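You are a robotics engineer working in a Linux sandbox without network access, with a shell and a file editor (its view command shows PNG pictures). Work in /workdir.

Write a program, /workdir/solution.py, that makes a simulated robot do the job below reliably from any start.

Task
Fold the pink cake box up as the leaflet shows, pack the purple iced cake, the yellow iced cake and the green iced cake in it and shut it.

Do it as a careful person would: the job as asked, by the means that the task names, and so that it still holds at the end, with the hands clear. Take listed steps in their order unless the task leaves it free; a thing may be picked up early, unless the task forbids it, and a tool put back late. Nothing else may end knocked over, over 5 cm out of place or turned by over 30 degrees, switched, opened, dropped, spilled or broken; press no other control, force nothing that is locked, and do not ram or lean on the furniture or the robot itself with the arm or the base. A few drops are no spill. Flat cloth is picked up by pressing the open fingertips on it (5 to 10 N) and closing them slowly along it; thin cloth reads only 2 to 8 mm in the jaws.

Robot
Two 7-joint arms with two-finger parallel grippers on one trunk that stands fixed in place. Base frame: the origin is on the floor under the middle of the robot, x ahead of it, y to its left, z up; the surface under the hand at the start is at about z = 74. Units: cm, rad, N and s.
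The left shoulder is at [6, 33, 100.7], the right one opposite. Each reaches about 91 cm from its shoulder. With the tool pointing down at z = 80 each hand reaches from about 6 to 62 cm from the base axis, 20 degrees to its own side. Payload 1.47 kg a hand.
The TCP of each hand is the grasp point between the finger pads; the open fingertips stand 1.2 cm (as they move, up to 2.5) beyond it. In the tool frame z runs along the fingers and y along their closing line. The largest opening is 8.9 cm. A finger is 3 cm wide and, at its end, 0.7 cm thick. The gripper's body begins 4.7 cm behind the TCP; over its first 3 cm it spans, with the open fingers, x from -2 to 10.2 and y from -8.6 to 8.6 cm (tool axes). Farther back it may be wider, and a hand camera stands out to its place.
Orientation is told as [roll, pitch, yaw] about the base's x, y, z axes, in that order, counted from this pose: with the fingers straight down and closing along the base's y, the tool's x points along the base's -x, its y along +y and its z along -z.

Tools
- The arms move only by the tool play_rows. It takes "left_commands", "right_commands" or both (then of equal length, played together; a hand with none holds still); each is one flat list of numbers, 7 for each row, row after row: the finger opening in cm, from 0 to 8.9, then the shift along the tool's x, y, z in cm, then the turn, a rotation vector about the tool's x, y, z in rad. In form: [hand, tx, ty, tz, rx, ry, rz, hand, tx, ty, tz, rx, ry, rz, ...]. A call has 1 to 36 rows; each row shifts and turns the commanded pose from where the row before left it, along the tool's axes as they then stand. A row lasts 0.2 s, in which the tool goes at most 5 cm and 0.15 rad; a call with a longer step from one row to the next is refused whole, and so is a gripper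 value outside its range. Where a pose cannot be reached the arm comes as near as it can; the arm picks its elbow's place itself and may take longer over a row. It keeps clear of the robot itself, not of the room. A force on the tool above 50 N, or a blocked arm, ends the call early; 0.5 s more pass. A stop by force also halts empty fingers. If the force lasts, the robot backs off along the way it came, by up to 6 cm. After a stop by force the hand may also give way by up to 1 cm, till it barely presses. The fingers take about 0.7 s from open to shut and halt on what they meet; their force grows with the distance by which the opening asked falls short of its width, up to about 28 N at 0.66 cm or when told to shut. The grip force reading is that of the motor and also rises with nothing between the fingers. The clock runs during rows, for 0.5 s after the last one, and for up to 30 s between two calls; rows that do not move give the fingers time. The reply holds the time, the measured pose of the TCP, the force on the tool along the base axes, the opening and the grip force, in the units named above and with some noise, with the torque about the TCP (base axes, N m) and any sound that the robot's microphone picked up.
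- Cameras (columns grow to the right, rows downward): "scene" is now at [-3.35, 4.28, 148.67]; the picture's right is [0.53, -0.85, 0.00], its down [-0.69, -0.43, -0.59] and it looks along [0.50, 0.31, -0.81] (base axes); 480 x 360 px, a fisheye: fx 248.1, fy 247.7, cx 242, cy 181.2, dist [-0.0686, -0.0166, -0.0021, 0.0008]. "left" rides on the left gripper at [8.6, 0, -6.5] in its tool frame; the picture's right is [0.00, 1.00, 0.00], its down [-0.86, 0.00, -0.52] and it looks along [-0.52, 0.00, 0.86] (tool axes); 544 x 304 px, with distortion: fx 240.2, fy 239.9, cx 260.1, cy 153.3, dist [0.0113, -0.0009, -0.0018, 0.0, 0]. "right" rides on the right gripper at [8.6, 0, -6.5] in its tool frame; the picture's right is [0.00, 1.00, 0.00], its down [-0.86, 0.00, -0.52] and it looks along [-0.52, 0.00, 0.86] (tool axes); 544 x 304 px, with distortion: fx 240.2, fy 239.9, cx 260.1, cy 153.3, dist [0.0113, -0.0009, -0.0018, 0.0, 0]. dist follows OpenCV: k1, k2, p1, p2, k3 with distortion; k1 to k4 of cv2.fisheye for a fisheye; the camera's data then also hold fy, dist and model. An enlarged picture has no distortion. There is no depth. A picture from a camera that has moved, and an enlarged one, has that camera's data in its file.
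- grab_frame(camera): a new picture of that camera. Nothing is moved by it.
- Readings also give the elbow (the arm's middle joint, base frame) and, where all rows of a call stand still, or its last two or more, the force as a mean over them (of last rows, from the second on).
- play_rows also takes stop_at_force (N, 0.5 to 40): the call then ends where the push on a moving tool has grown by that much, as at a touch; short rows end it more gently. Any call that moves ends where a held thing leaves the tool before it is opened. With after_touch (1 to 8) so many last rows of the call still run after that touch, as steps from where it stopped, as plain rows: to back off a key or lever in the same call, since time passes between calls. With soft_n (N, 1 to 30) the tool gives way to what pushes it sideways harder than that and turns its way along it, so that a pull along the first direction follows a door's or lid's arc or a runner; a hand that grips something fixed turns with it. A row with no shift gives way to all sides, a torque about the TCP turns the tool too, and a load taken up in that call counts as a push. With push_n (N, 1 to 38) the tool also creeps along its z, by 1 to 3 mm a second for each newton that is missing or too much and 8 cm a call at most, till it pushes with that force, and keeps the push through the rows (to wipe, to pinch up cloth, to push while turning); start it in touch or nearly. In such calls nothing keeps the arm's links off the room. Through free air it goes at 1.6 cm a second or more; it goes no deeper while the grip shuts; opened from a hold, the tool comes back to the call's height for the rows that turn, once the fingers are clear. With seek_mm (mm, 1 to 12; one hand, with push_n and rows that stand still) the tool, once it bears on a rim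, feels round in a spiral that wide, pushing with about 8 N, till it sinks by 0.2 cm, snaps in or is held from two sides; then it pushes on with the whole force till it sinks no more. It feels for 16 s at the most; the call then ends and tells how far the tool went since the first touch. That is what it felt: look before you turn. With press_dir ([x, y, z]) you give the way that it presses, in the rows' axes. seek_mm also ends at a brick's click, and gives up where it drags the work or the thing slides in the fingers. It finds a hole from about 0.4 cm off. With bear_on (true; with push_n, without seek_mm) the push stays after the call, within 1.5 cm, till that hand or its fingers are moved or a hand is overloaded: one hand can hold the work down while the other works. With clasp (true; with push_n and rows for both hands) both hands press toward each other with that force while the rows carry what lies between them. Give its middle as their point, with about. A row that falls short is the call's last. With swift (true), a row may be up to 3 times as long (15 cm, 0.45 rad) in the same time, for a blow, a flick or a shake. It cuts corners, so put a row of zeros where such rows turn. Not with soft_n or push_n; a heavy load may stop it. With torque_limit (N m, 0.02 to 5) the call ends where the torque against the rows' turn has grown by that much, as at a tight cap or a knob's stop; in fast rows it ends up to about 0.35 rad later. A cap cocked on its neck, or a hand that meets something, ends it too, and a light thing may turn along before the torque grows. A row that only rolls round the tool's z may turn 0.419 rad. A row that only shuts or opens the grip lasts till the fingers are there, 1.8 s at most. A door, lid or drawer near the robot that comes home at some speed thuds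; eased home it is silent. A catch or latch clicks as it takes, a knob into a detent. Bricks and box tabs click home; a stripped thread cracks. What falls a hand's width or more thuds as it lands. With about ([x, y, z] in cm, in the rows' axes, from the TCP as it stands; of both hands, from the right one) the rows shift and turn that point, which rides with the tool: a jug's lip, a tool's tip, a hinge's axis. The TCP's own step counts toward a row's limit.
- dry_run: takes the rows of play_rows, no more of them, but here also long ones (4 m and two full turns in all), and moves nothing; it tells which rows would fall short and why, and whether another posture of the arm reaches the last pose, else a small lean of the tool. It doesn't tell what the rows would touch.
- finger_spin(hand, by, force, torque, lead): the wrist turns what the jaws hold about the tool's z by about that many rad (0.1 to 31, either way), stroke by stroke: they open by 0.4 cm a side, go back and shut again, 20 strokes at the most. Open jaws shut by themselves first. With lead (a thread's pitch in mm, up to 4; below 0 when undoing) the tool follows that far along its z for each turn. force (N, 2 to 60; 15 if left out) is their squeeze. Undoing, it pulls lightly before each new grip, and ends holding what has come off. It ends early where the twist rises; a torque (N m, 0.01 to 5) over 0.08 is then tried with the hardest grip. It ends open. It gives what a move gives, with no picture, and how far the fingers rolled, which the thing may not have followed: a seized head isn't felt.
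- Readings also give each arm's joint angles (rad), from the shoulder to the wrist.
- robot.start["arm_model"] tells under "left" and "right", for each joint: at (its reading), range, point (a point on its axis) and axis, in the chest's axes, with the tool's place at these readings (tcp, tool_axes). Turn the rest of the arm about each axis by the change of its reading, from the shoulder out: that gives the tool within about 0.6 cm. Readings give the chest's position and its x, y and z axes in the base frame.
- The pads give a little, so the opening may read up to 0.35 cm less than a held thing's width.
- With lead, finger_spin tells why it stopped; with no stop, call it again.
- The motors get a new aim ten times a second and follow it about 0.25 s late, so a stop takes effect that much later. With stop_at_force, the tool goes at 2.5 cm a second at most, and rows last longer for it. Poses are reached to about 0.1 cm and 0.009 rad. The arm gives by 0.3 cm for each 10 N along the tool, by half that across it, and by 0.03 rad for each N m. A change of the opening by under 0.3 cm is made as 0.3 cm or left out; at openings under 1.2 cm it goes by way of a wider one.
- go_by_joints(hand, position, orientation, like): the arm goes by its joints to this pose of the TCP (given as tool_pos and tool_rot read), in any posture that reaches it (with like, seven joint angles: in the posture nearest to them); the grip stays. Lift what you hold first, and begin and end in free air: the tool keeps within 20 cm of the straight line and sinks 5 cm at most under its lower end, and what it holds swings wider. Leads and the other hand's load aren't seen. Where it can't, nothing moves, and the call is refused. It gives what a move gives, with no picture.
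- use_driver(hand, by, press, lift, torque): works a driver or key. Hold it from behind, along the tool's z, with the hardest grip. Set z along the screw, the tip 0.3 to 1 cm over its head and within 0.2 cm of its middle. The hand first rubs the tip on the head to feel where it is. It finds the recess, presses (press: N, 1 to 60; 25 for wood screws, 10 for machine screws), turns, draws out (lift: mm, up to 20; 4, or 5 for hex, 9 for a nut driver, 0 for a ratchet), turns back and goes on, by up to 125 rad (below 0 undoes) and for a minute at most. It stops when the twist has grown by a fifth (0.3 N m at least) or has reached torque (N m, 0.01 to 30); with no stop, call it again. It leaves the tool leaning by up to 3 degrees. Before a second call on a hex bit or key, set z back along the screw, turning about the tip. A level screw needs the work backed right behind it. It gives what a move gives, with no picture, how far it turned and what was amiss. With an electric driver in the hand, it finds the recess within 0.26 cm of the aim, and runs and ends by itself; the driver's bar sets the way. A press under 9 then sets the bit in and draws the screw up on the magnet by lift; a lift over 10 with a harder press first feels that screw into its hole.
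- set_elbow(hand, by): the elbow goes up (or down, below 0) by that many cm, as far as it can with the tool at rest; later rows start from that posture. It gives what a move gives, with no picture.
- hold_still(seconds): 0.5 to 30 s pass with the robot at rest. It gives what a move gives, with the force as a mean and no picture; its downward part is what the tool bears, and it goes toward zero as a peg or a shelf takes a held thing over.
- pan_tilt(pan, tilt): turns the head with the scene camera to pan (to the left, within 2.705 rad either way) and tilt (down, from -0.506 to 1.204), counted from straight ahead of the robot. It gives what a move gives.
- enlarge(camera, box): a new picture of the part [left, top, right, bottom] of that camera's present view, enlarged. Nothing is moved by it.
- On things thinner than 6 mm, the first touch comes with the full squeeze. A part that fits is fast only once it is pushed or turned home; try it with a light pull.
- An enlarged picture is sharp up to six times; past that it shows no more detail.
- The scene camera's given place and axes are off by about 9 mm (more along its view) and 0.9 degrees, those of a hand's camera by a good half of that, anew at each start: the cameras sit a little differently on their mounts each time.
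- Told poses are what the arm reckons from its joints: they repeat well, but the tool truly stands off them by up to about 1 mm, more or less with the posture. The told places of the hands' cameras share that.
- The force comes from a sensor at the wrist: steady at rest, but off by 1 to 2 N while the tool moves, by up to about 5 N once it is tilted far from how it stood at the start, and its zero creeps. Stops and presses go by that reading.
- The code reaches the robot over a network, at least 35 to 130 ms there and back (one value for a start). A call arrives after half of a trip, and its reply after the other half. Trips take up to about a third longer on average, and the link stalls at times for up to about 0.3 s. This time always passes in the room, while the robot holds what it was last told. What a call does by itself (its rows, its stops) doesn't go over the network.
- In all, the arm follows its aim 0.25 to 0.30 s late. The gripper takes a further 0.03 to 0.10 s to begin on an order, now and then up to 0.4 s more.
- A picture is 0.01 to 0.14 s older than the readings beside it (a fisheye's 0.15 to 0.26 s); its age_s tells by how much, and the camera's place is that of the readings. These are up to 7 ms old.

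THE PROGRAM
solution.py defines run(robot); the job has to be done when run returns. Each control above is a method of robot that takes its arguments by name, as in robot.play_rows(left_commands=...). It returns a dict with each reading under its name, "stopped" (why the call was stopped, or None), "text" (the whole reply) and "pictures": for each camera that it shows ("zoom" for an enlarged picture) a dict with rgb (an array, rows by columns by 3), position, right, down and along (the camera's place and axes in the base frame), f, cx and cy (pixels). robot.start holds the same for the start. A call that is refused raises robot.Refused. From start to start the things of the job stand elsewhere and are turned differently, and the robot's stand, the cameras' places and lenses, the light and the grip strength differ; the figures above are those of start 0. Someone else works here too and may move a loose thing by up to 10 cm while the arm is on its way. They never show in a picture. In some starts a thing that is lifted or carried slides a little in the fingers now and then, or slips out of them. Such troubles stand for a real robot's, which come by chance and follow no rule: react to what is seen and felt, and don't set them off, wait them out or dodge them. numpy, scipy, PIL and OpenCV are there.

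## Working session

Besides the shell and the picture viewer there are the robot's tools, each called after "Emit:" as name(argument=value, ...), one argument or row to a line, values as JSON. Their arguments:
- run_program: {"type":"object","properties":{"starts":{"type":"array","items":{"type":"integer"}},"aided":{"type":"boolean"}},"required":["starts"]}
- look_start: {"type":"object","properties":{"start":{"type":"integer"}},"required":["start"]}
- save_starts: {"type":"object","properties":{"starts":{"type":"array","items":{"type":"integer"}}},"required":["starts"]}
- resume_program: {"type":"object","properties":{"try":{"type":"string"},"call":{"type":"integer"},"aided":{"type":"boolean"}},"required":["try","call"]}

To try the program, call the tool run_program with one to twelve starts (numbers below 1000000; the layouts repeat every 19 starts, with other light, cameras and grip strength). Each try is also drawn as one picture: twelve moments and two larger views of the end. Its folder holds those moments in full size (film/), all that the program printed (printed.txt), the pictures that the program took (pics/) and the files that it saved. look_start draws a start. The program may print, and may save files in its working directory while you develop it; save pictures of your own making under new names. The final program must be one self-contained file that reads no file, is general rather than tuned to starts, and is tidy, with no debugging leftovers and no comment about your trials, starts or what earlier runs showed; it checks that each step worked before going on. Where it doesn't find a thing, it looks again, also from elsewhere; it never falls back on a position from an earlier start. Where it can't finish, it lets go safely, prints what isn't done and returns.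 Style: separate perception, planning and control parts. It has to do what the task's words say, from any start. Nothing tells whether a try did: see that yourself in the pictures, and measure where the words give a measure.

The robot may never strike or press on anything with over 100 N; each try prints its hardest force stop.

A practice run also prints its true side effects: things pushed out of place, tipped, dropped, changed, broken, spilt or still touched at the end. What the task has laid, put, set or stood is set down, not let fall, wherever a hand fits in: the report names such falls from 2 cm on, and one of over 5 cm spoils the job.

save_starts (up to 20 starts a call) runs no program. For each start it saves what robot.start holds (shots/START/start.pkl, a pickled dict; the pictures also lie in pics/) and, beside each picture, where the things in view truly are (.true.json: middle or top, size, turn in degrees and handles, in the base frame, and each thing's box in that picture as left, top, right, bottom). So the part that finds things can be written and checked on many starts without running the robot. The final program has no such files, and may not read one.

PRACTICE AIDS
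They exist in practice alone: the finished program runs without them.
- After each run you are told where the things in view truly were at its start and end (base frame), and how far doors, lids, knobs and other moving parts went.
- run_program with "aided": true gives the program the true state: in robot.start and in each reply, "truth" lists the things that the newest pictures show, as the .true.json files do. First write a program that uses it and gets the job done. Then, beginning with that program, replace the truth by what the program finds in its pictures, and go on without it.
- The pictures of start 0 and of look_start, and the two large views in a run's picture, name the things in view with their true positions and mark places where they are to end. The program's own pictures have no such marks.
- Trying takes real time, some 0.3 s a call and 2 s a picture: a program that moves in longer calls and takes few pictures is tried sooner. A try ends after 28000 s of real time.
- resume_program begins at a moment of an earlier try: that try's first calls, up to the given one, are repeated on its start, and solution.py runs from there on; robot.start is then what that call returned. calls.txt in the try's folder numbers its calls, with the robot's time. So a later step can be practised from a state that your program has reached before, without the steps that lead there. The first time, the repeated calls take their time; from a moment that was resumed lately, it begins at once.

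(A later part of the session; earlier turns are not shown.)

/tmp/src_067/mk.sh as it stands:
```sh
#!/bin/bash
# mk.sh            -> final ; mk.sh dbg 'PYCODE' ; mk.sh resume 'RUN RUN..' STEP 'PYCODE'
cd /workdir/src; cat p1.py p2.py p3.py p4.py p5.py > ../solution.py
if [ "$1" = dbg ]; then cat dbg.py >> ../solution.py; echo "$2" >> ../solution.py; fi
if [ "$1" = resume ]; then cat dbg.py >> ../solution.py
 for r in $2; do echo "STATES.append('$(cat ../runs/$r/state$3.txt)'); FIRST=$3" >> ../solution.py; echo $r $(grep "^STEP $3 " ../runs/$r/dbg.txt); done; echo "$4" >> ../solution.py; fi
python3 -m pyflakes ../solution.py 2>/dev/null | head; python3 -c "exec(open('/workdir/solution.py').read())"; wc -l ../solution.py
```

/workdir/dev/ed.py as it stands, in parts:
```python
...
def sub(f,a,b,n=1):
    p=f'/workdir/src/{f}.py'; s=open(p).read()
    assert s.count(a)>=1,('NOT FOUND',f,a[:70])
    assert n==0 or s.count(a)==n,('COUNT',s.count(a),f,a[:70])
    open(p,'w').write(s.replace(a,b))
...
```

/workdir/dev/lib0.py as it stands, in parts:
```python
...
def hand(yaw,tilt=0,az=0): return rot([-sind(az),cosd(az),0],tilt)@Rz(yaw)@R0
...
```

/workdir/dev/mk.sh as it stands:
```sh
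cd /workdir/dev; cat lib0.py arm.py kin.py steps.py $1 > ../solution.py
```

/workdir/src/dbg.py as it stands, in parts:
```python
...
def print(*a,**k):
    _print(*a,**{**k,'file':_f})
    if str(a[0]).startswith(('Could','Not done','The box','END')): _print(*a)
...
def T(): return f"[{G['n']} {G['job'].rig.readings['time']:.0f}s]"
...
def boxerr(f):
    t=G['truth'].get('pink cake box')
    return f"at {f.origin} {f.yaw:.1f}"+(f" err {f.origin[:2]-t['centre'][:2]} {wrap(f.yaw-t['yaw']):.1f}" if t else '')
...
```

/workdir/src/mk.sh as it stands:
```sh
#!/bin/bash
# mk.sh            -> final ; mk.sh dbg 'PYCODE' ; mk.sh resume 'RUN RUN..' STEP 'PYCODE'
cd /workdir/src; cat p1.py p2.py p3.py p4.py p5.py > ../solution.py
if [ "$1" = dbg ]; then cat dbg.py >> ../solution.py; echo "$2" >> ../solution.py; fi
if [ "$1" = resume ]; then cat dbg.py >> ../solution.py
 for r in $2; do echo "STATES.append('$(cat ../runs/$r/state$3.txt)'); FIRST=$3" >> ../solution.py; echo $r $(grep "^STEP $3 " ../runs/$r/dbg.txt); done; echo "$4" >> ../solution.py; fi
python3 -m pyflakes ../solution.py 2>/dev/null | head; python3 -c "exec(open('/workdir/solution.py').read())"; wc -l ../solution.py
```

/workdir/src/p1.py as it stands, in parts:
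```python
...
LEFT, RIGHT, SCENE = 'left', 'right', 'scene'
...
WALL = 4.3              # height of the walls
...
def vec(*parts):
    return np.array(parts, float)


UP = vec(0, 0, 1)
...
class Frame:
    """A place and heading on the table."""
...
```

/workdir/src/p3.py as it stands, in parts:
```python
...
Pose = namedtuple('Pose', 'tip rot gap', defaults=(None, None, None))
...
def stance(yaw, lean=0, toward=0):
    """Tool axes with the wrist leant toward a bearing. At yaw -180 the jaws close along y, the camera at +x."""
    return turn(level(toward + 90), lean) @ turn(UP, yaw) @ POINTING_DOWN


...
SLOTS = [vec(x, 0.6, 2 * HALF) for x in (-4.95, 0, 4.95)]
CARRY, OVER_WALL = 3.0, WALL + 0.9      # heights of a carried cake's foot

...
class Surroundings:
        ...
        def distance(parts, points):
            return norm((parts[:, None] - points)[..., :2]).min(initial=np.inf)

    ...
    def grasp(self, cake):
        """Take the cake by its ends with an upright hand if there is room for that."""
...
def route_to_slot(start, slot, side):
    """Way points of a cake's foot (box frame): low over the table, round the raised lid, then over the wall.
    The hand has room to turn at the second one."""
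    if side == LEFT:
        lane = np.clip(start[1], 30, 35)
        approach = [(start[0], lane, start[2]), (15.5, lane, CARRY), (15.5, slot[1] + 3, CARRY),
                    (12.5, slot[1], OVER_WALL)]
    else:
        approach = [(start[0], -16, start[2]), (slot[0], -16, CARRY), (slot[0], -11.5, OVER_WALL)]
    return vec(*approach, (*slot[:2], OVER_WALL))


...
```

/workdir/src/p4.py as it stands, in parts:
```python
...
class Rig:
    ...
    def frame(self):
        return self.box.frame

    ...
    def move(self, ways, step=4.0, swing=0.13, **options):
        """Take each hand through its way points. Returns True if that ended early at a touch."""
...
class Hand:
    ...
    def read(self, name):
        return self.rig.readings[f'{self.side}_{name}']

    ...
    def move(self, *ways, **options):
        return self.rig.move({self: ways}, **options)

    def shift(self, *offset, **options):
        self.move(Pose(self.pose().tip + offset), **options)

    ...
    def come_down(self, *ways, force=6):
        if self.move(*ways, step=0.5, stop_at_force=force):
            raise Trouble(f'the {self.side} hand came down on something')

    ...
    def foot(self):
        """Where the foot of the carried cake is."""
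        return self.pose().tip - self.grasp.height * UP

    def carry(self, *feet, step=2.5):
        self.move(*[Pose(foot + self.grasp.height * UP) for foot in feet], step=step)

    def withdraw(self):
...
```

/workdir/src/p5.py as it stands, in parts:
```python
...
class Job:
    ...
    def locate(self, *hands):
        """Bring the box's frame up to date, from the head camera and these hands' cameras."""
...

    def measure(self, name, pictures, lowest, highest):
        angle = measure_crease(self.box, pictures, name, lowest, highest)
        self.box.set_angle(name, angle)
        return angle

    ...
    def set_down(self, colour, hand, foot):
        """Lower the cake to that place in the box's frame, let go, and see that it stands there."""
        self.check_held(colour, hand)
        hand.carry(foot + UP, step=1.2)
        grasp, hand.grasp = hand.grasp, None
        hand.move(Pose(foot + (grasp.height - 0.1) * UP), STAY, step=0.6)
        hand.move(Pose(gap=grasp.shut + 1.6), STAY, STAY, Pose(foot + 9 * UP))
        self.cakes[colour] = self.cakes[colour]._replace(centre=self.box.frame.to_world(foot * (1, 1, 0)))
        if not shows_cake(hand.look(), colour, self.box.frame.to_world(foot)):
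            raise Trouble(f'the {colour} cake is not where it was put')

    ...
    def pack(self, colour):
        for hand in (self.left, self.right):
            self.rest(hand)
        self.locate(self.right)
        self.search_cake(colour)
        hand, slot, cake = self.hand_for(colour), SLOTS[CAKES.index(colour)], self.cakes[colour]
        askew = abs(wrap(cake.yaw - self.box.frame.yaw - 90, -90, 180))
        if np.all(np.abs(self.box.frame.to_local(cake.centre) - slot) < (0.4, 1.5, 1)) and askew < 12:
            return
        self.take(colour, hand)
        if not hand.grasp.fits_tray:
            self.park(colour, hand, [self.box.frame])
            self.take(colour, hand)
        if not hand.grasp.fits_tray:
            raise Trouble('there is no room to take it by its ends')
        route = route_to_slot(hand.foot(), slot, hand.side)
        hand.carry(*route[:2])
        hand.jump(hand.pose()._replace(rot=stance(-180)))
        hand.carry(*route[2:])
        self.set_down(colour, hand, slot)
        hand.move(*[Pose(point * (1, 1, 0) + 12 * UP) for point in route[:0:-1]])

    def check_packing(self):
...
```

View /tmp/a.png

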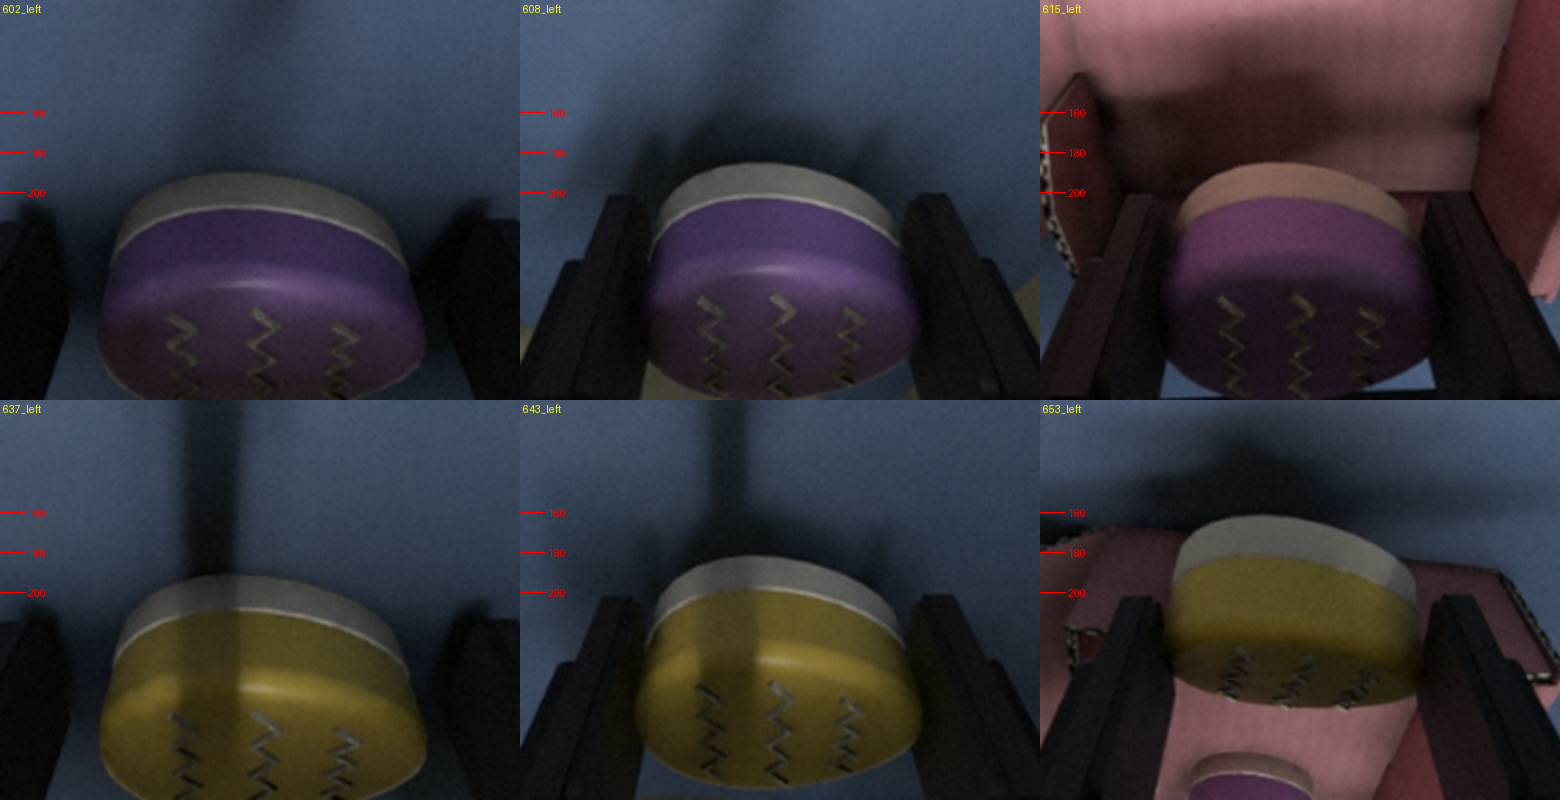

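```bash
cd /workdir; python3 - <<'E'
exec(open('/workdir/dev/ed.py').read())
sub('p3',"CARRY, OVER_WALL = 3.0, WALL + 0.9      # heights of a carried cake's foot",
 "CARRY, OVER_WALL = 3.0, WALL + 2.1      # heights of a carried cake's foot; it may slide down in the fingers")
sub('p3','''    """Way points of a cake's foot (box frame): low over the table, round the raised lid, then over the wall.
    The hand has room to turn at the second one."""
    if side == LEFT:
        lane = np.clip(start[1], 30, 35)
        approach = [(start[0], lane, start[2]), (15.5, lane, CARRY), (15.5, slot[1] + 3, CARRY),
                    (12.5, slot[1], OVER_WALL)]
    else:
        approach = [(start[0], -16, start[2]), (slot[0], -16, CARRY), (slot[0], -11.5, OVER_WALL)]
    return vec(*approach, (*slot[:2], OVER_WALL))
''','''    """Way points of a cake's foot (box frame): low over the table and round the raised lid, to beside the wall.
    The hand has room to turn at the second one."""
    if side == LEFT:
        lane = np.clip(start[1], 30, 35)
        return vec((start[0], lane, start[2]), (15.5, lane, CARRY), (15.5, slot[1], CARRY))
    return vec((start[0], -16, start[2]), (slot[0], -16, CARRY), (slot[0], -15, CARRY))


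def crossing_wall(start, slot):
    """From beside the wall: up, across to the slot, and down again so that a cake that slips does not fall far."""
    return [vec(*start[:2], OVER_WALL), vec(*slot[:2], OVER_WALL), vec(*slot[:2], CARRY)]
''')
sub('p4','''    def carry(self, *feet, step=2.5):
        self.move(*[Pose(foot + self.grasp.height * UP) for foot in feet], step=step)
''','''    def carry(self, *feet, rot=None):
        self.move(*[Pose(foot + self.grasp.height * UP, rot) for foot in feet], step=2.5)
''')
sub('p5','''        hand.carry(foot + UP, step=1.2)
        grasp, hand.grasp = hand.grasp, None
''','''        hand.come_down(Pose(foot + (hand.grasp.height + 1) * UP), force=4)
        grasp, hand.grasp = hand.grasp, None
''')
sub('p5','''        hand.carry(*route[2:])
        self.set_down(colour, hand, slot)
        hand.move(*[Pose(point * (1, 1, 0) + 12 * UP) for point in route[:0:-1]])
''','''        hand.carry(route[2])
        self.follow_box()
        hand.carry(*crossing_wall(hand.foot(), slot), rot=stance(-180))
        self.set_down(colour, hand, slot)
        hand.move(*[Pose(point * (1, 1, 0) + 12 * UP) for point in (slot, *route[:0:-1])])
''')
sub('p5','''    def measure(self, name, pictures, lowest, highest):
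''','''    def follow_box(self):
        """Notice if the box has been moved. An arm hides part of it, so small differences do not count."""
        known = self.box.frame
        with suppress(Trouble):
            self.locate(self.right)
        if self.box.frame.distance(known) < 0.7:
            self.box.frame = known

    def measure(self, name, pictures, lowest, highest):
''')
E
grep -n "carry(" src/p*.py; sed -n '/^def trace/,/^$/p' src/p3.py src/p1.py; sed -n '/^def fit_box/,/^def measure_crease/p' src/p2.py; sed -n '/^class Frame/,/^$/p;/def distance/,/^$/p' src/p1.py
```

```text
src/p4.py:216:    def carry(self, *feet, rot=None):
src/p5.py:321:        hand.carry(foot + hand.foot()[2] * UP)
src/p5.py:340:        hand.carry(*route[:2])
src/p5.py:342:        hand.carry(route[2])
src/p5.py:344:        hand.carry(*crossing_wall(hand.foot(), slot), rot=stance(-180))
def trace(start, ways, step, swing):
    """Cut the straight lines through some poses into rows."""
    path = []
    for way in ways:
        end = Pose(*[old if new is None else new for old, new in zip(start, way)])
        shift, opening = end.tip - start.tip, end.gap - start.gap
        twist = Rotation.from_matrix(start.rot.T @ end.rot).as_rotvec()
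        count = int(max(norm(shift) / step, norm(twist) / swing, abs(opening) / 2.5)) + 1
        path += [Pose(start.tip + t * shift, start.rot @ Rotation.from_rotvec(t * twist).as_matrix(),
                      start.gap + t * opening) for t in np.arange(1, count + 1) / count]
        start = end
    return path

def fit_box(box, pictures, calibrate=False, reaches=(1.2, 0.5, 0.3)):
    """Move the box's frame onto its outline in the pictures; with calibrate, fit the cameras' errors too.
    Returns the share of the outline that agrees, and its length in points."""
    cameras = list(dict.fromkeys(p.camera for p in pictures)) if calibrate else []
    state = np.concatenate([box.frame.origin, [box.frame.yaw]] + [c.error for c in cameras])
    prior = np.concatenate([state[:4], np.zeros(7 * len(cameras))])
    spread = np.concatenate([(2, 2, 1e-4, 5)] + [c.spread for c in cameras])
    rim = rim_points(box)
    trust = 0.05 if calibrate else 1.0      # neighbouring points err alike, and must not outvote the mounts

    def residuals(values):
        box.frame = Frame(*values[:4])
        for i, camera in enumerate(cameras):
            camera.error = values[4 + 7 * i:11 + 7 * i]
        return np.concatenate([outline.residuals(box.frame) for outline in outlines])

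    for reach in reaches:
        outlines = [Outline(picture, box, rim, reach) for picture in pictures]
        for _ in range(5):
            misfit = residuals(state)
            slope = np.stack([residuals(state + 1e-4 * step) - misfit for step in np.eye(len(state))], 1) / 1e-4
            weight = trust / (1 + (misfit / (2.5 * reach)) ** 2)
            state = state - np.linalg.solve(slope.T @ (weight[:, None] * slope) + np.diag(spread ** -2.0),
                                            slope.T @ (weight * misfit) + (state - prior) / spread ** 2)
        misfit = residuals(state)
    agreeing = int(np.sum(np.abs(misfit) < 2.5))
    return agreeing / max(1, len(misfit) + sum(outline.misses for outline in outlines)), agreeing


def draw_box(picture, slabs):
    """The box as the picture should show it: the card's faces and cut edges on a black table."""
    image, eye = np.zeros(picture.rgb.shape[:2], np.uint8), picture.eye
    for slab in sorted(slabs.values(), key=lambda s: 10 * s[..., 2].mean() - norm(s.mean((0, 1)) - eye)):
        pixels = picture.project(slab)
        fill(image, pixels, EDGE)
        fill(image, pixels[norm(slab.mean(1) - eye).argmin()], FACE)
    return image


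def shape_misfit(box, pictures):
    """A function that tells how unlike the pictures the box looks with some of its angles changed. It should be
    red on the card's faces, and have the pattern of the flutes on its cut edges."""
    seen = []
    for picture in pictures:
        rgb = picture.colours()
        other = cv2.morphologyEx((~is_card(rgb) & ~is_table(rgb)).astype(np.uint8), cv2.MORPH_OPEN, np.ones((7, 7)))
        pattern = np.sqrt(np.abs(cv2.cornerMinEigenVal(np.sqrt(picture.rgb.mean(-1)), 5, 3)))
        seen.append((np.interp(tint(rgb)[..., 0], (-0.1, 0.28), (0, FACE)).astype(np.float32),
                     1 - cv2.dilate(other, np.ones((5, 5))), np.clip(600 * (pattern - 0.15), 0, 300)))

    def misfit(changes):
        slabs, total = box.slabs({**box.angles, **changes}), 0
        for picture, (redness, usable, flutes) in zip(pictures, seen):
            drawn = draw_box(picture, slabs)
            total += np.sum(np.abs(drawn - redness) * usable) - np.sum(flutes[drawn == EDGE])
        return total

    return misfit


def measure_crease(box, pictures, name, lowest, highest):
class Frame:
    """A place and heading on the table."""

    def distance(self, other):
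        """How far a corner of the blank goes from one frame to the other, at the most."""
        return norm(self.to_world(BLANK) - other.to_world(BLANK)).max()
```

```bash
cd /workdir; cat > /tmp/inj.py <<'E'
TRIES=6; VERBOSE=False; KEEP=False
def mode(): return int(round(START['right_tool_pos'][0]*100))%3
_take=Job.take; _rr2=Job.reach_round; _fb=Job.follow_box
def take(self,colour,hand):
    _take(self,colour,hand)
    if mode()==1 and 'back wall' in self.box.loose and hand.grasp.fits_tray and colour!='purple':
        f=self.box.frame; self.box.frame=Frame(*(f.origin+((2,-3,0) if colour=='yellow' else (-3,-2,0))),f.yaw+6); print('    INJECT frame',colour)
def rr2(self,colour,hand,grasp):
    r=_rr2(self,colour,hand,grasp)
    if r and mode()==2 and 'back wall' in self.box.loose and grasp.fits_tray: hand.shift(0,0,1.0); print('    INJECT high grip',colour)
    return r
def fb(self):
    k=self.box.frame; _fb(self); print('    FOLLOW',T(),'mode',mode(),round(k.distance(self.box.frame),1),boxerr(self.box.frame))
Job.take=take; Job.reach_round=rr2; Job.follow_box=fb
E
src/mk.sh dbg "$(cat /tmp/inj.py)"
```

```text
1923 ../solution.py
```

Emit:
run_program(
  starts=[1029,3,22,0,1,11,13,14,17,18,9,16],
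  aided=true,
)

```text
start 1029: the program ran to its end; ended at 1153 s after 689 calls; force stops 0; side effects: none; picture: runs/089_start1029/film.png
truly, at the start (base frame, cm): pink cake box middle [37.8, 22.3, 74.1], turned -92.0 degrees; purple iced cake middle [35.2, 43.3, 75.2], turned -156.0 degrees; pink cake box inside top [38.0, 22.3, 74.3], turned -92.0 degrees; yellow iced cake middle [54.7, 37.8, 75.2], turned -178.0 degrees; green iced cake middle [42.2, 3.4, 75.2], turned -53.0 degrees; pink cake box right back ear middle [46.1, 11.2, 74.1], turned to 0.0 degrees (shut 90.0, open 0.0); pink cake box left front ear middle [29.1, 33.4, 74.1], turned to -0.0 degrees (shut 90.0, open 0.0); pink cake box right side middle [37.4, 11.5, 74.1], turned to 0.0 degrees (shut 90.0, open 0.0); pink cake box right lid wing middle [54.8, 11.8, 74.1], turned to 0.0 degrees (shut 90.0, open 0.0); pink cake box left side middle [38.2, 33.1, 74.1], turned to 0.0 degrees (shut 90.0, open 0.0); pink cake box back wall middle [46.6, 21.9, 74.1], turned to -0.0 degrees (shut 90.0, open 0.0); pink cake box right front ear middle [28.4, 11.8, 74.1], turned to -0.0 degrees (shut 90.0, open 0.0); pink cake box left back ear middle [46.9, 32.7, 74.1], turned to 0.0 degrees (shut 90.0, open 0.0); pink cake box lid middle [54.9, 21.6, 74.1], turned to -0.0 degrees (shut 90.0, open 0.0); pink cake box front wall middle [29.0, 22.6, 74.1], turned to -0.0 degrees (shut 90.0, open 0.0); pink cake box wall top middle [26.5, 22.7, 74.1], turned to -0.0 degrees (shut 90.0, open 0.0)
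truly, at the end (base frame, cm): pink cake box middle [47.2, 7.1, 74.1], turned -4.0 degrees; purple iced cake middle [42.1, 7.8, 75.5], turned -94.0 degrees; pink cake box inside top [47.2, 7.2, 74.3], turned -4.0 degrees; yellow iced cake middle [47.1, 7.4, 75.5], turned -96.0 degrees; green iced cake middle [52.2, 7.3, 75.5], turned -94.0 degrees; napkin middle [53.0, -29.4, 75.9], its own corners [[51.6, -32.1, 74.0], [42.5, -27.7, 74.1], [51.8, -20.9, 74.6], [65.9, -36.5, 74.1]], 24% lying open; pink cake box wall top middle [46.8, 0.7, 78.5], turned to 81.0 degrees (shut 90.0, open 0.0); pink cake box front wall middle [46.8, 0.4, 76.3], turned to 89.4 degrees (shut 90.0, open 0.0); pink cake box inner wall middle [46.8, 1.1, 76.4], turned to 97.9 degrees (shut 90.0, open 0.0); pink cake box left front ear middle [40.9, 1.1, 76.3], turned to 89.6 degrees (shut 90.0, open 0.0); pink cake box lid flap middle [46.8, 1.6, 76.5], turned to 85.6 degrees (shut 90.0, open 0.0); pink cake box right front ear middle [52.7, 0.4, 76.2], turned to 89.6 degrees (shut 90.0, open 0.0); pink cake box back wall middle [47.7, 13.8, 76.3], turned to 87.1 degrees (shut 90.0, open 0.0); pink cake box left back ear middle [41.4, 13.8, 76.3], turned to 89.4 degrees (shut 90.0, open 0.0); pink cake box right back ear middle [53.8, 13.0, 76.2], turned to 89.4 degrees (shut 90.0, open 0.0); pink cake box lid middle [47.3, 7.8, 78.3], turned to 94.0 degrees (shut 90.0, open 0.0)
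truly, parts that move: pink cake box right back ear turns from 90 (shut) to 0 (open) degrees: 0 at the start, -69 to 146.3 on the way, 89.4 at the end; pink cake box left front ear turns from 90 (shut) to 0 (open) degrees: -0 at the start, -73.6 to 148.2 on the way, 89.6 at the end; pink cake box right side turns from 90 (shut) to 0 (open) degrees: 0 at the start, -0.1 to 157.7 on the way, 91.3 at the end; pink cake box right lid wing turns from 90 (shut) to 0 (open) degrees: 0 at the start, 0 to 158.9 on the way, 94.4 at the end; pink cake box left side turns from 90 (shut) to 0 (open) degrees: 0 at the start, -0.1 to 159.1 on the way, 90.1 at the end; pink cake box back wall turns from 90 (shut) to 0 (open) degrees: -0 at the start, -0.3 to 90.6 on the way, 87.1 at the end; pink cake box right front ear turns from 90 (shut) to 0 (open) degrees: -0 at the start, -69 to 147.8 on the way, 89.6 at the end; pink cake box left back ear turns from 90 (shut) to 0 (open) degrees: 0 at the start, -73.6 to 141.5 on the way, 89.4 at the end
The box is folded, packed and shut.
END [689 1153s] real 1237

start 3: the program ran to its end; ended at 1096 s after 692 calls; force stops 0; side effects: none; picture: runs/089_start3/film.png
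truly, at the start (base frame, cm): pink cake box middle [37.8, 22.3, 74.1], turned -92.0 degrees; purple iced cake middle [35.2, 43.3, 75.2], turned -156.0 degrees; pink cake box inside top [38.0, 22.3, 74.3], turned -92.0 degrees; yellow iced cake middle [54.7, 37.8, 75.2], turned -178.0 degrees; green iced cake middle [42.2, 3.4, 75.2], turned -53.0 degrees; pink cake box left front ear middle [29.1, 33.4, 74.1], turned to -0.0 degrees (shut 90.0, open 0.0); pink cake box left side middle [38.2, 33.1, 74.1], turned to 0.0 degrees (shut 90.0, open 0.0); pink cake box wall top middle [26.5, 22.7, 74.1], turned to -0.0 degrees (shut 90.0, open 0.0); pink cake box inner wall middle [24.0, 22.8, 74.1], turned to -0.0 degrees (shut 90.0, open 0.0); pink cake box front wall middle [29.0, 22.6, 74.1], turned to -0.0 degrees (shut 90.0, open 0.0); pink cake box right side middle [37.4, 11.5, 74.1], turned to 0.0 degrees (shut 90.0, open 0.0); pink cake box right back ear middle [46.1, 11.2, 74.1], turned to 0.0 degrees (shut 90.0, open 0.0); pink cake box right front ear middle [28.4, 11.8, 74.1], turned to -0.0 degrees (shut 90.0, open 0.0); pink cake box left back ear middle [46.9, 32.7, 74.1], turned to 0.0 degrees (shut 90.0, open 0.0); pink cake box right lid wing middle [54.8, 11.8, 74.1], turned to 0.0 degrees (shut 90.0, open 0.0); pink cake box back wall middle [46.6, 21.9, 74.1], turned to -0.0 degrees (shut 90.0, open 0.0)
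truly, at the end (base frame, cm): pink cake box middle [47.1, 7.9, 74.1], turned -3.0 degrees; purple iced cake middle [42.3, 8.7, 75.5], turned -92.0 degrees; pink cake box inside top [47.1, 8.0, 74.3], turned -3.0 degrees; yellow iced cake middle [47.3, 8.5, 75.5], turned -93.0 degrees; green iced cake middle [52.1, 8.3, 75.5], turned -94.0 degrees; napkin middle [53.0, -29.4, 75.9], its own corners [[51.6, -32.1, 74.0], [42.5, -27.7, 74.1], [51.8, -20.9, 74.6], [65.9, -36.5, 74.1]], 24% lying open; pink cake box wall top middle [46.8, 1.5, 78.5], turned to 80.8 degrees (shut 90.0, open 0.0); pink cake box front wall middle [46.8, 1.2, 76.3], turned to 89.4 degrees (shut 90.0, open 0.0); pink cake box inner wall middle [46.8, 1.9, 76.4], turned to 98.1 degrees (shut 90.0, open 0.0); pink cake box left front ear middle [40.9, 1.8, 76.3], turned to 89.6 degrees (shut 90.0, open 0.0); pink cake box lid flap middle [46.8, 2.4, 76.6], turned to 86.1 degrees (shut 90.0, open 0.0); pink cake box right front ear middle [52.7, 1.2, 76.3], turned to 89.6 degrees (shut 90.0, open 0.0); pink cake box back wall middle [47.4, 14.6, 76.3], turned to 87.1 degrees (shut 90.0, open 0.0); pink cake box left back ear middle [41.2, 14.5, 76.3], turned to 89.3 degrees (shut 90.0, open 0.0); pink cake box right back ear middle [53.6, 13.9, 76.3], turned to 89.4 degrees (shut 90.0, open 0.0); pink cake box lid middle [47.1, 8.6, 78.4], turned to 93.4 degrees (shut 90.0, open 0.0)
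truly, parts that move: pink cake box left front ear turns from 90 (shut) to 0 (open) degrees: -0 at the start, -71.3 to 146.7 on the way, 89.6 at the end; pink cake box left side turns from 90 (shut) to 0 (open) degrees: 0 at the start, -0.1 to 158.4 on the way, 90 at the end; pink cake box wall top turns from 90 (shut) to 0 (open) degrees: -0 at the start, -0.1 to 98.9 on the way, 80.8 at the end; pink cake box inner wall turns from 90 (shut) to 0 (open) degrees: -0 at the start, -0 to 109 on the way, 98.1 at the end; pink cake box front wall turns from 90 (shut) to 0 (open) degrees: -0 at the start, -0 to 90.7 on the way, 89.4 at the end; pink cake box right side turns from 90 (shut) to 0 (open) degrees: 0 at the start, -0.1 to 158.2 on the way, 90.8 at the end; pink cake box right back ear turns from 90 (shut) to 0 (open) degrees: 0 at the start, -70.8 to 143.7 on the way, 89.4 at the end; pink cake box right front ear turns from 90 (shut) to 0 (open) degrees: -0 at the start, -70.8 to 149.9 on the way, 89.6 at the end
The box is folded, packed and shut.
END [692 1096s] real 1173

start 22: the program ran to its end; ended at 1135 s after 695 calls; force stops 0; side effects: none; picture: runs/089_start22/film.png
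truly, at the start (base frame, cm): pink cake box middle [37.8, 22.3, 74.1], turned -92.0 degrees; purple iced cake middle [35.2, 43.3, 75.2], turned -156.0 degrees; pink cake box inside top [38.0, 22.3, 74.3], turned -92.0 degrees; yellow iced cake middle [54.7, 37.8, 75.2], turned -178.0 degrees; green iced cake middle [42.2, 3.4, 75.2], turned -53.0 degrees; pink cake box left front ear middle [29.1, 33.4, 74.1], turned to -0.0 degrees (shut 90.0, open 0.0); pink cake box left side middle [38.2, 33.1, 74.1], turned to 0.0 degrees (shut 90.0, open 0.0); pink cake box wall top middle [26.5, 22.7, 74.1], turned to -0.0 degrees (shut 90.0, open 0.0); pink cake box front wall middle [29.0, 22.6, 74.1], turned to -0.0 degrees (shut 90.0, open 0.0); pink cake box inner wall middle [24.0, 22.8, 74.1], turned to -0.0 degrees (shut 90.0, open 0.0); pink cake box right back ear middle [46.1, 11.2, 74.1], turned to 0.0 degrees (shut 90.0, open 0.0); pink cake box right lid wing middle [54.8, 11.8, 74.1], turned to 0.0 degrees (shut 90.0, open 0.0); pink cake box left back ear middle [46.9, 32.7, 74.1], turned to 0.0 degrees (shut 90.0, open 0.0); pink cake box right side middle [37.4, 11.5, 74.1], turned to 0.0 degrees (shut 90.0, open 0.0); pink cake box back wall middle [46.6, 21.9, 74.1], turned to -0.0 degrees (shut 90.0, open 0.0); pink cake box lid middle [54.9, 21.6, 74.1], turned to -0.0 degrees (shut 90.0, open 0.0)
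truly, at the end (base frame, cm): pink cake box middle [47.3, 7.5, 74.1], turned -3.0 degrees; purple iced cake middle [42.5, 8.6, 75.5], turned -94.0 degrees; pink cake box inside top [47.3, 7.7, 74.3], turned -3.0 degrees; yellow iced cake middle [47.4, 8.2, 75.5], turned -95.0 degrees; green iced cake middle [52.3, 7.8, 75.5], turned -94.0 degrees; napkin middle [53.0, -29.4, 75.9], its own corners [[51.6, -32.1, 74.0], [42.5, -27.7, 74.1], [51.8, -20.9, 74.6], [65.9, -36.5, 74.1]], 24% lying open; pink cake box wall top middle [47.0, 1.2, 78.5], turned to 80.5 degrees (shut 90.0, open 0.0); pink cake box front wall middle [46.9, 0.9, 76.3], turned to 89.4 degrees (shut 90.0, open 0.0); pink cake box inner wall middle [47.0, 1.6, 76.4], turned to 98.4 degrees (shut 90.0, open 0.0); pink cake box lid flap middle [47.0, 2.0, 76.9], turned to 87.3 degrees (shut 90.0, open 0.0); pink cake box left front ear middle [41.0, 1.6, 76.3], turned to 89.5 degrees (shut 90.0, open 0.0); pink cake box right front ear middle [52.9, 0.9, 76.3], turned to 89.6 degrees (shut 90.0, open 0.0); pink cake box back wall middle [47.7, 14.3, 76.3], turned to 87.0 degrees (shut 90.0, open 0.0); pink cake box left back ear middle [41.5, 14.3, 76.3], turned to 89.3 degrees (shut 90.0, open 0.0); pink cake box right back ear middle [53.9, 13.5, 76.3], turned to 89.4 degrees (shut 90.0, open 0.0); pink cake box lid middle [47.4, 8.3, 78.6], turned to 92.0 degrees (shut 90.0, open 0.0)
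truly, parts that move: pink cake box left front ear turns from 90 (shut) to 0 (open) degrees: -0 at the start, -72.2 to 150.9 on the way, 89.5 at the end; pink cake box left side turns from 90 (shut) to 0 (open) degrees: 0 at the start, -0.1 to 158.6 on the way, 89.9 at the end; pink cake box wall top turns from 90 (shut) to 0 (open) degrees: -0 at the start, -0.1 to 99.1 on the way, 80.5 at the end; pink cake box front wall turns from 90 (shut) to 0 (open) degrees: -0 at the start, -0.1 to 90.7 on the way, 89.4 at the end; pink cake box inner wall turns from 90 (shut) to 0 (open) degrees: -0 at the start, -0 to 109.1 on the way, 98.4 at the end; pink cake box right back ear turns from 90 (shut) to 0 (open) degrees: 0 at the start, -69.8 to 143.4 on the way, 89.4 at the end; pink cake box right lid wing turns from 90 (shut) to 0 (open) degrees: 0 at the start, 0 to 159.2 on the way, 94.5 at the end; pink cake box left back ear turns from 90 (shut) to 0 (open) degrees: 0 at the start, -72.1 to 141.8 on the way, 89.3 at the end
Could not fold the far front ear: go_by_joints was refused: it found no way there; nothing moved
The box is folded, packed and shut.
END [695 1135s] real 1202

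start 0: the program ran to its end; ended at 1128 s after 688 calls; force stops 0; side effects: none; picture: runs/089_start0/film.png
truly, at the start (base frame, cm): pink cake box middle [50.2, 24.1, 74.1], turned -59.0 degrees; purple iced cake middle [42.5, 46.2, 75.2], turned 139.0 degrees; pink cake box inside top [50.4, 24.2, 74.3], turned -59.0 degrees; yellow iced cake middle [53.6, 49.2, 75.2], turned 144.0 degrees; green iced cake middle [64.0, 7.0, 75.2], turned 148.0 degrees; pink cake box right front ear middle [47.9, 10.2, 74.1], turned to -0.0 degrees (shut 90.0, open 0.0); pink cake box right side middle [55.7, 14.8, 74.1], turned to 0.0 degrees (shut 90.0, open 0.0); pink cake box inner wall middle [38.4, 17.1, 74.1], turned to 0.0 degrees (shut 90.0, open 0.0); pink cake box wall top middle [40.5, 18.4, 74.1], turned to -0.0 degrees (shut 90.0, open 0.0); pink cake box front wall middle [42.6, 19.6, 74.1], turned to -0.0 degrees (shut 90.0, open 0.0); pink cake box left front ear middle [36.9, 28.8, 74.1], turned to -0.0 degrees (shut 90.0, open 0.0); pink cake box left side middle [44.7, 33.4, 74.1], turned to 0.0 degrees (shut 90.0, open 0.0); pink cake box right back ear middle [63.2, 19.3, 74.1], turned to 0.0 degrees (shut 90.0, open 0.0); pink cake box left back ear middle [52.3, 37.9, 74.1], turned to 0.0 degrees (shut 90.0, open 0.0); napkin middle [63.0, -24.4, 75.9], its own corners [[61.6, -27.1, 74.0], [52.5, -22.7, 74.1], [61.8, -15.9, 74.6], [75.9, -31.5, 74.1]], 24% lying open; pink cake box back wall middle [57.8, 28.6, 74.1], turned to -0.0 degrees (shut 90.0, open 0.0)
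truly, at the end (base frame, cm): pink cake box middle [49.9, 12.7, 74.1], turned -3.0 degrees; purple iced cake middle [45.0, 13.9, 75.5], turned 86.0 degrees; pink cake box inside top [49.9, 12.9, 74.3], turned -3.0 degrees; yellow iced cake middle [50.1, 13.5, 75.5], turned -93.0 degrees; pink cake box wall top middle [49.5, 6.4, 78.5], turned to 80.6 degrees (shut 90.0, open 0.0); napkin middle [63.0, -24.4, 75.9], its own corners [[61.6, -27.1, 74.0], [52.5, -22.7, 74.1], [61.8, -15.9, 74.6], [75.9, -31.5, 74.1]], 24% lying open; pink cake box front wall middle [49.5, 6.0, 76.3], turned to 89.4 degrees (shut 90.0, open 0.0); pink cake box left front ear middle [43.6, 6.7, 76.3], turned to 89.6 degrees (shut 90.0, open 0.0); pink cake box inner wall middle [49.6, 6.7, 76.4], turned to 98.3 degrees (shut 90.0, open 0.0); pink cake box lid flap middle [49.6, 7.2, 76.5], turned to 85.8 degrees (shut 90.0, open 0.0); pink cake box right front ear middle [55.5, 6.0, 76.3], turned to 89.6 degrees (shut 90.0, open 0.0); pink cake box left back ear middle [44.1, 19.4, 76.3], turned to 89.4 degrees (shut 90.0, open 0.0); pink cake box back wall middle [50.3, 19.5, 76.3], turned to 87.1 degrees (shut 90.0, open 0.0); pink cake box right back ear middle [56.5, 18.7, 76.3], turned to 89.3 degrees (shut 90.0, open 0.0); pink cake box lid middle [49.9, 13.4, 78.4], turned to 93.8 degrees (shut 90.0, open 0.0); pink cake box left side middle [41.3, 13.2, 76.3], turned to 90.8 degrees (shut 90.0, open 0.0)
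truly, parts that move: pink cake box right front ear turns from 90 (shut) to 0 (open) degrees: -0 at the start, -69.3 to 150.4 on the way, 89.6 at the end; pink cake box right side turns from 90 (shut) to 0 (open) degrees: 0 at the start, 0 to 157.8 on the way, 90 at the end; pink cake box inner wall turns from 90 (shut) to 0 (open) degrees: 0 at the start, 0 to 109.2 on the way, 98.3 at the end; pink cake box wall top turns from 90 (shut) to 0 (open) degrees: -0 at the start, -0.1 to 99.2 on the way, 80.6 at the end; pink cake box front wall turns from 90 (shut) to 0 (open) degrees: -0 at the start, -0 to 90.8 on the way, 89.4 at the end; pink cake box left front ear turns from 90 (shut) to 0 (open) degrees: -0 at the start, -68.9 to 147.2 on the way, 89.6 at the end; pink cake box left side turns from 90 (shut) to 0 (open) degrees: 0 at the start, 0 to 157.6 on the way, 90.8 at the end; pink cake box right back ear turns from 90 (shut) to 0 (open) degrees: 0 at the start, -69.3 to 143 on the way, 89.3 at the end
Could not fold the near side: the edge slipped off the pad
The box is folded, packed and shut.
END [688 1128s] real 1203

start 1: the program ran to its end; ended at 1106 s after 699 calls; force stops 0; side effects: none; picture: runs/089_start1/film.png
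truly, at the start (base frame, cm): pink cake box middle [60.1, 19.2, 74.1], turned 96.0 degrees; purple iced cake middle [52.6, 49.0, 75.2], turned -54.0 degrees; pink cake box inside top [60.0, 19.2, 74.3], turned 96.0 degrees; yellow iced cake middle [58.7, 38.5, 75.2], turned -39.0 degrees; green iced cake middle [46.0, -1.4, 75.2], turned -129.0 degrees; pink cake box right lid wing middle [41.9, 27.2, 74.1], turned to 0.0 degrees (shut 90.0, open 0.0); pink cake box right back ear middle [50.4, 29.1, 74.1], turned to 0.0 degrees (shut 90.0, open 0.0); pink cake box left lid wing middle [43.8, 7.7, 74.1], turned to 0.0 degrees (shut 90.0, open 0.0); pink cake box left back ear middle [52.5, 7.6, 74.1], turned to 0.0 degrees (shut 90.0, open 0.0); pink cake box lid flap middle [35.3, 16.7, 74.1], turned to 0.0 degrees (shut 90.0, open 0.0); pink cake box lid middle [43.1, 17.5, 74.1], turned to -0.0 degrees (shut 90.0, open 0.0); pink cake box left side middle [61.2, 8.4, 74.1], turned to 0.0 degrees (shut 90.0, open 0.0); pink cake box right side middle [59.1, 30.0, 74.1], turned to 0.0 degrees (shut 90.0, open 0.0); pink cake box back wall middle [51.3, 18.3, 74.1], turned to -0.0 degrees (shut 90.0, open 0.0); pink cake box left front ear middle [70.2, 9.3, 74.1], turned to -0.0 degrees (shut 90.0, open 0.0); napkin middle [63.1, -24.4, 75.9], its own corners [[61.6, -27.1, 74.0], [52.6, -22.7, 74.1], [61.8, -15.9, 74.6], [75.9, -31.4, 74.1]], 24% lying open
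truly, at the end (base frame, cm): pink cake box middle [51.0, 12.0, 74.1], turned 2.0 degrees; purple iced cake middle [45.8, 12.5, 75.5], turned -88.0 degrees; pink cake box inside top [51.0, 12.1, 74.3], turned 2.0 degrees; yellow iced cake middle [50.7, 12.6, 75.5], turned -85.0 degrees; green iced cake middle [55.9, 12.8, 75.5], turned -89.0 degrees; napkin middle [63.1, -24.4, 75.9], its own corners [[61.6, -27.1, 74.0], [52.6, -22.7, 74.1], [61.8, -15.9, 74.6], [75.9, -31.4, 74.1]], 24% lying open; pink cake box wall top middle [51.2, 5.6, 78.5], turned to 81.5 degrees (shut 90.0, open 0.0); pink cake box left front ear middle [45.3, 5.4, 76.3], turned to 89.6 degrees (shut 90.0, open 0.0); pink cake box front wall middle [51.2, 5.3, 76.3], turned to 89.4 degrees (shut 90.0, open 0.0); pink cake box inner wall middle [51.2, 6.0, 76.4], turned to 97.5 degrees (shut 90.0, open 0.0); pink cake box lid flap middle [51.2, 6.4, 76.3], turned to 84.7 degrees (shut 90.0, open 0.0); pink cake box right front ear middle [57.2, 5.8, 76.3], turned to 89.5 degrees (shut 90.0, open 0.0); pink cake box back wall middle [50.8, 18.7, 76.3], turned to 87.2 degrees (shut 90.0, open 0.0); pink cake box left back ear middle [44.6, 18.1, 76.3], turned to 89.4 degrees (shut 90.0, open 0.0); pink cake box right back ear middle [57.0, 18.5, 76.3], turned to 89.3 degrees (shut 90.0, open 0.0); pink cake box left side middle [42.4, 11.6, 76.3], turned to 90.4 degrees (shut 90.0, open 0.0)
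truly, parts that move: pink cake box right lid wing turns from 90 (shut) to 0 (open) degrees: 0 at the start, 0 to 157.1 on the way, 93.2 at the end; pink cake box right back ear turns from 90 (shut) to 0 (open) degrees: 0 at the start, -71.1 to 141.1 on the way, 89.3 at the end; pink cake box left lid wing turns from 90 (shut) to 0 (open) degrees: 0 at the start, 0 to 155.2 on the way, 92.2 at the end; pink cake box left back ear turns from 90 (shut) to 0 (open) degrees: 0 at the start, -71.4 to 143.4 on the way, 89.4 at the end; pink cake box lid flap turns from 90 (shut) to 0 (open) degrees: 0 at the start, 0 to 122.8 on the way, 84.7 at the end; pink cake box lid turns from 90 (shut) to 0 (open) degrees: -0 at the start, -0.2 to 94.8 on the way, 94.8 at the end; pink cake box left side turns from 90 (shut) to 0 (open) degrees: 0 at the start, -0.1 to 158.4 on the way, 90.4 at the end; pink cake box right side turns from 90 (shut) to 0 (open) degrees: 0 at the start, 0 to 158.3 on the way, 89.7 at the end
The box is folded, packed and shut.
END [699 1106s] real 1188

start 11: the program ran to its end; ended at 1108 s after 695 calls; force stops 0; side effects: none; picture: runs/089_start11/film.png
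truly, at the start (base frame, cm): pink cake box middle [50.9, 24.0, 74.1], turned -99.0 degrees; purple iced cake middle [38.5, 48.1, 75.2], turned -17.0 degrees; pink cake box inside top [51.1, 24.0, 74.3], turned -99.0 degrees; yellow iced cake middle [61.6, 47.1, 75.2], turned 119.0 degrees; green iced cake middle [41.3, 7.2, 75.2], turned 170.0 degrees; pink cake box right side middle [49.3, 13.4, 74.1], turned to 0.0 degrees (shut 90.0, open 0.0); pink cake box right front ear middle [40.3, 14.8, 74.1], turned to -0.0 degrees (shut 90.0, open 0.0); pink cake box right back ear middle [57.9, 12.0, 74.1], turned to 0.0 degrees (shut 90.0, open 0.0); pink cake box left front ear middle [43.6, 36.1, 74.1], turned to -0.0 degrees (shut 90.0, open 0.0); pink cake box right lid wing middle [66.6, 11.7, 74.1], turned to 0.0 degrees (shut 90.0, open 0.0); pink cake box left side middle [52.6, 34.7, 74.1], turned to 0.0 degrees (shut 90.0, open 0.0); pink cake box front wall middle [42.2, 25.4, 74.1], turned to -0.0 degrees (shut 90.0, open 0.0); pink cake box wall top middle [39.7, 25.8, 74.1], turned to -0.0 degrees (shut 90.0, open 0.0); pink cake box back wall middle [59.6, 22.7, 74.1], turned to -0.0 degrees (shut 90.0, open 0.0); pink cake box inner wall middle [37.3, 26.2, 74.1], turned to 0.0 degrees (shut 90.0, open 0.0); napkin middle [58.1, -24.4, 75.9], its own corners [[56.6, -27.1, 74.0], [47.6, -22.7, 74.1], [56.8, -15.9, 74.6], [70.9, -31.4, 74.1]], 24% lying open
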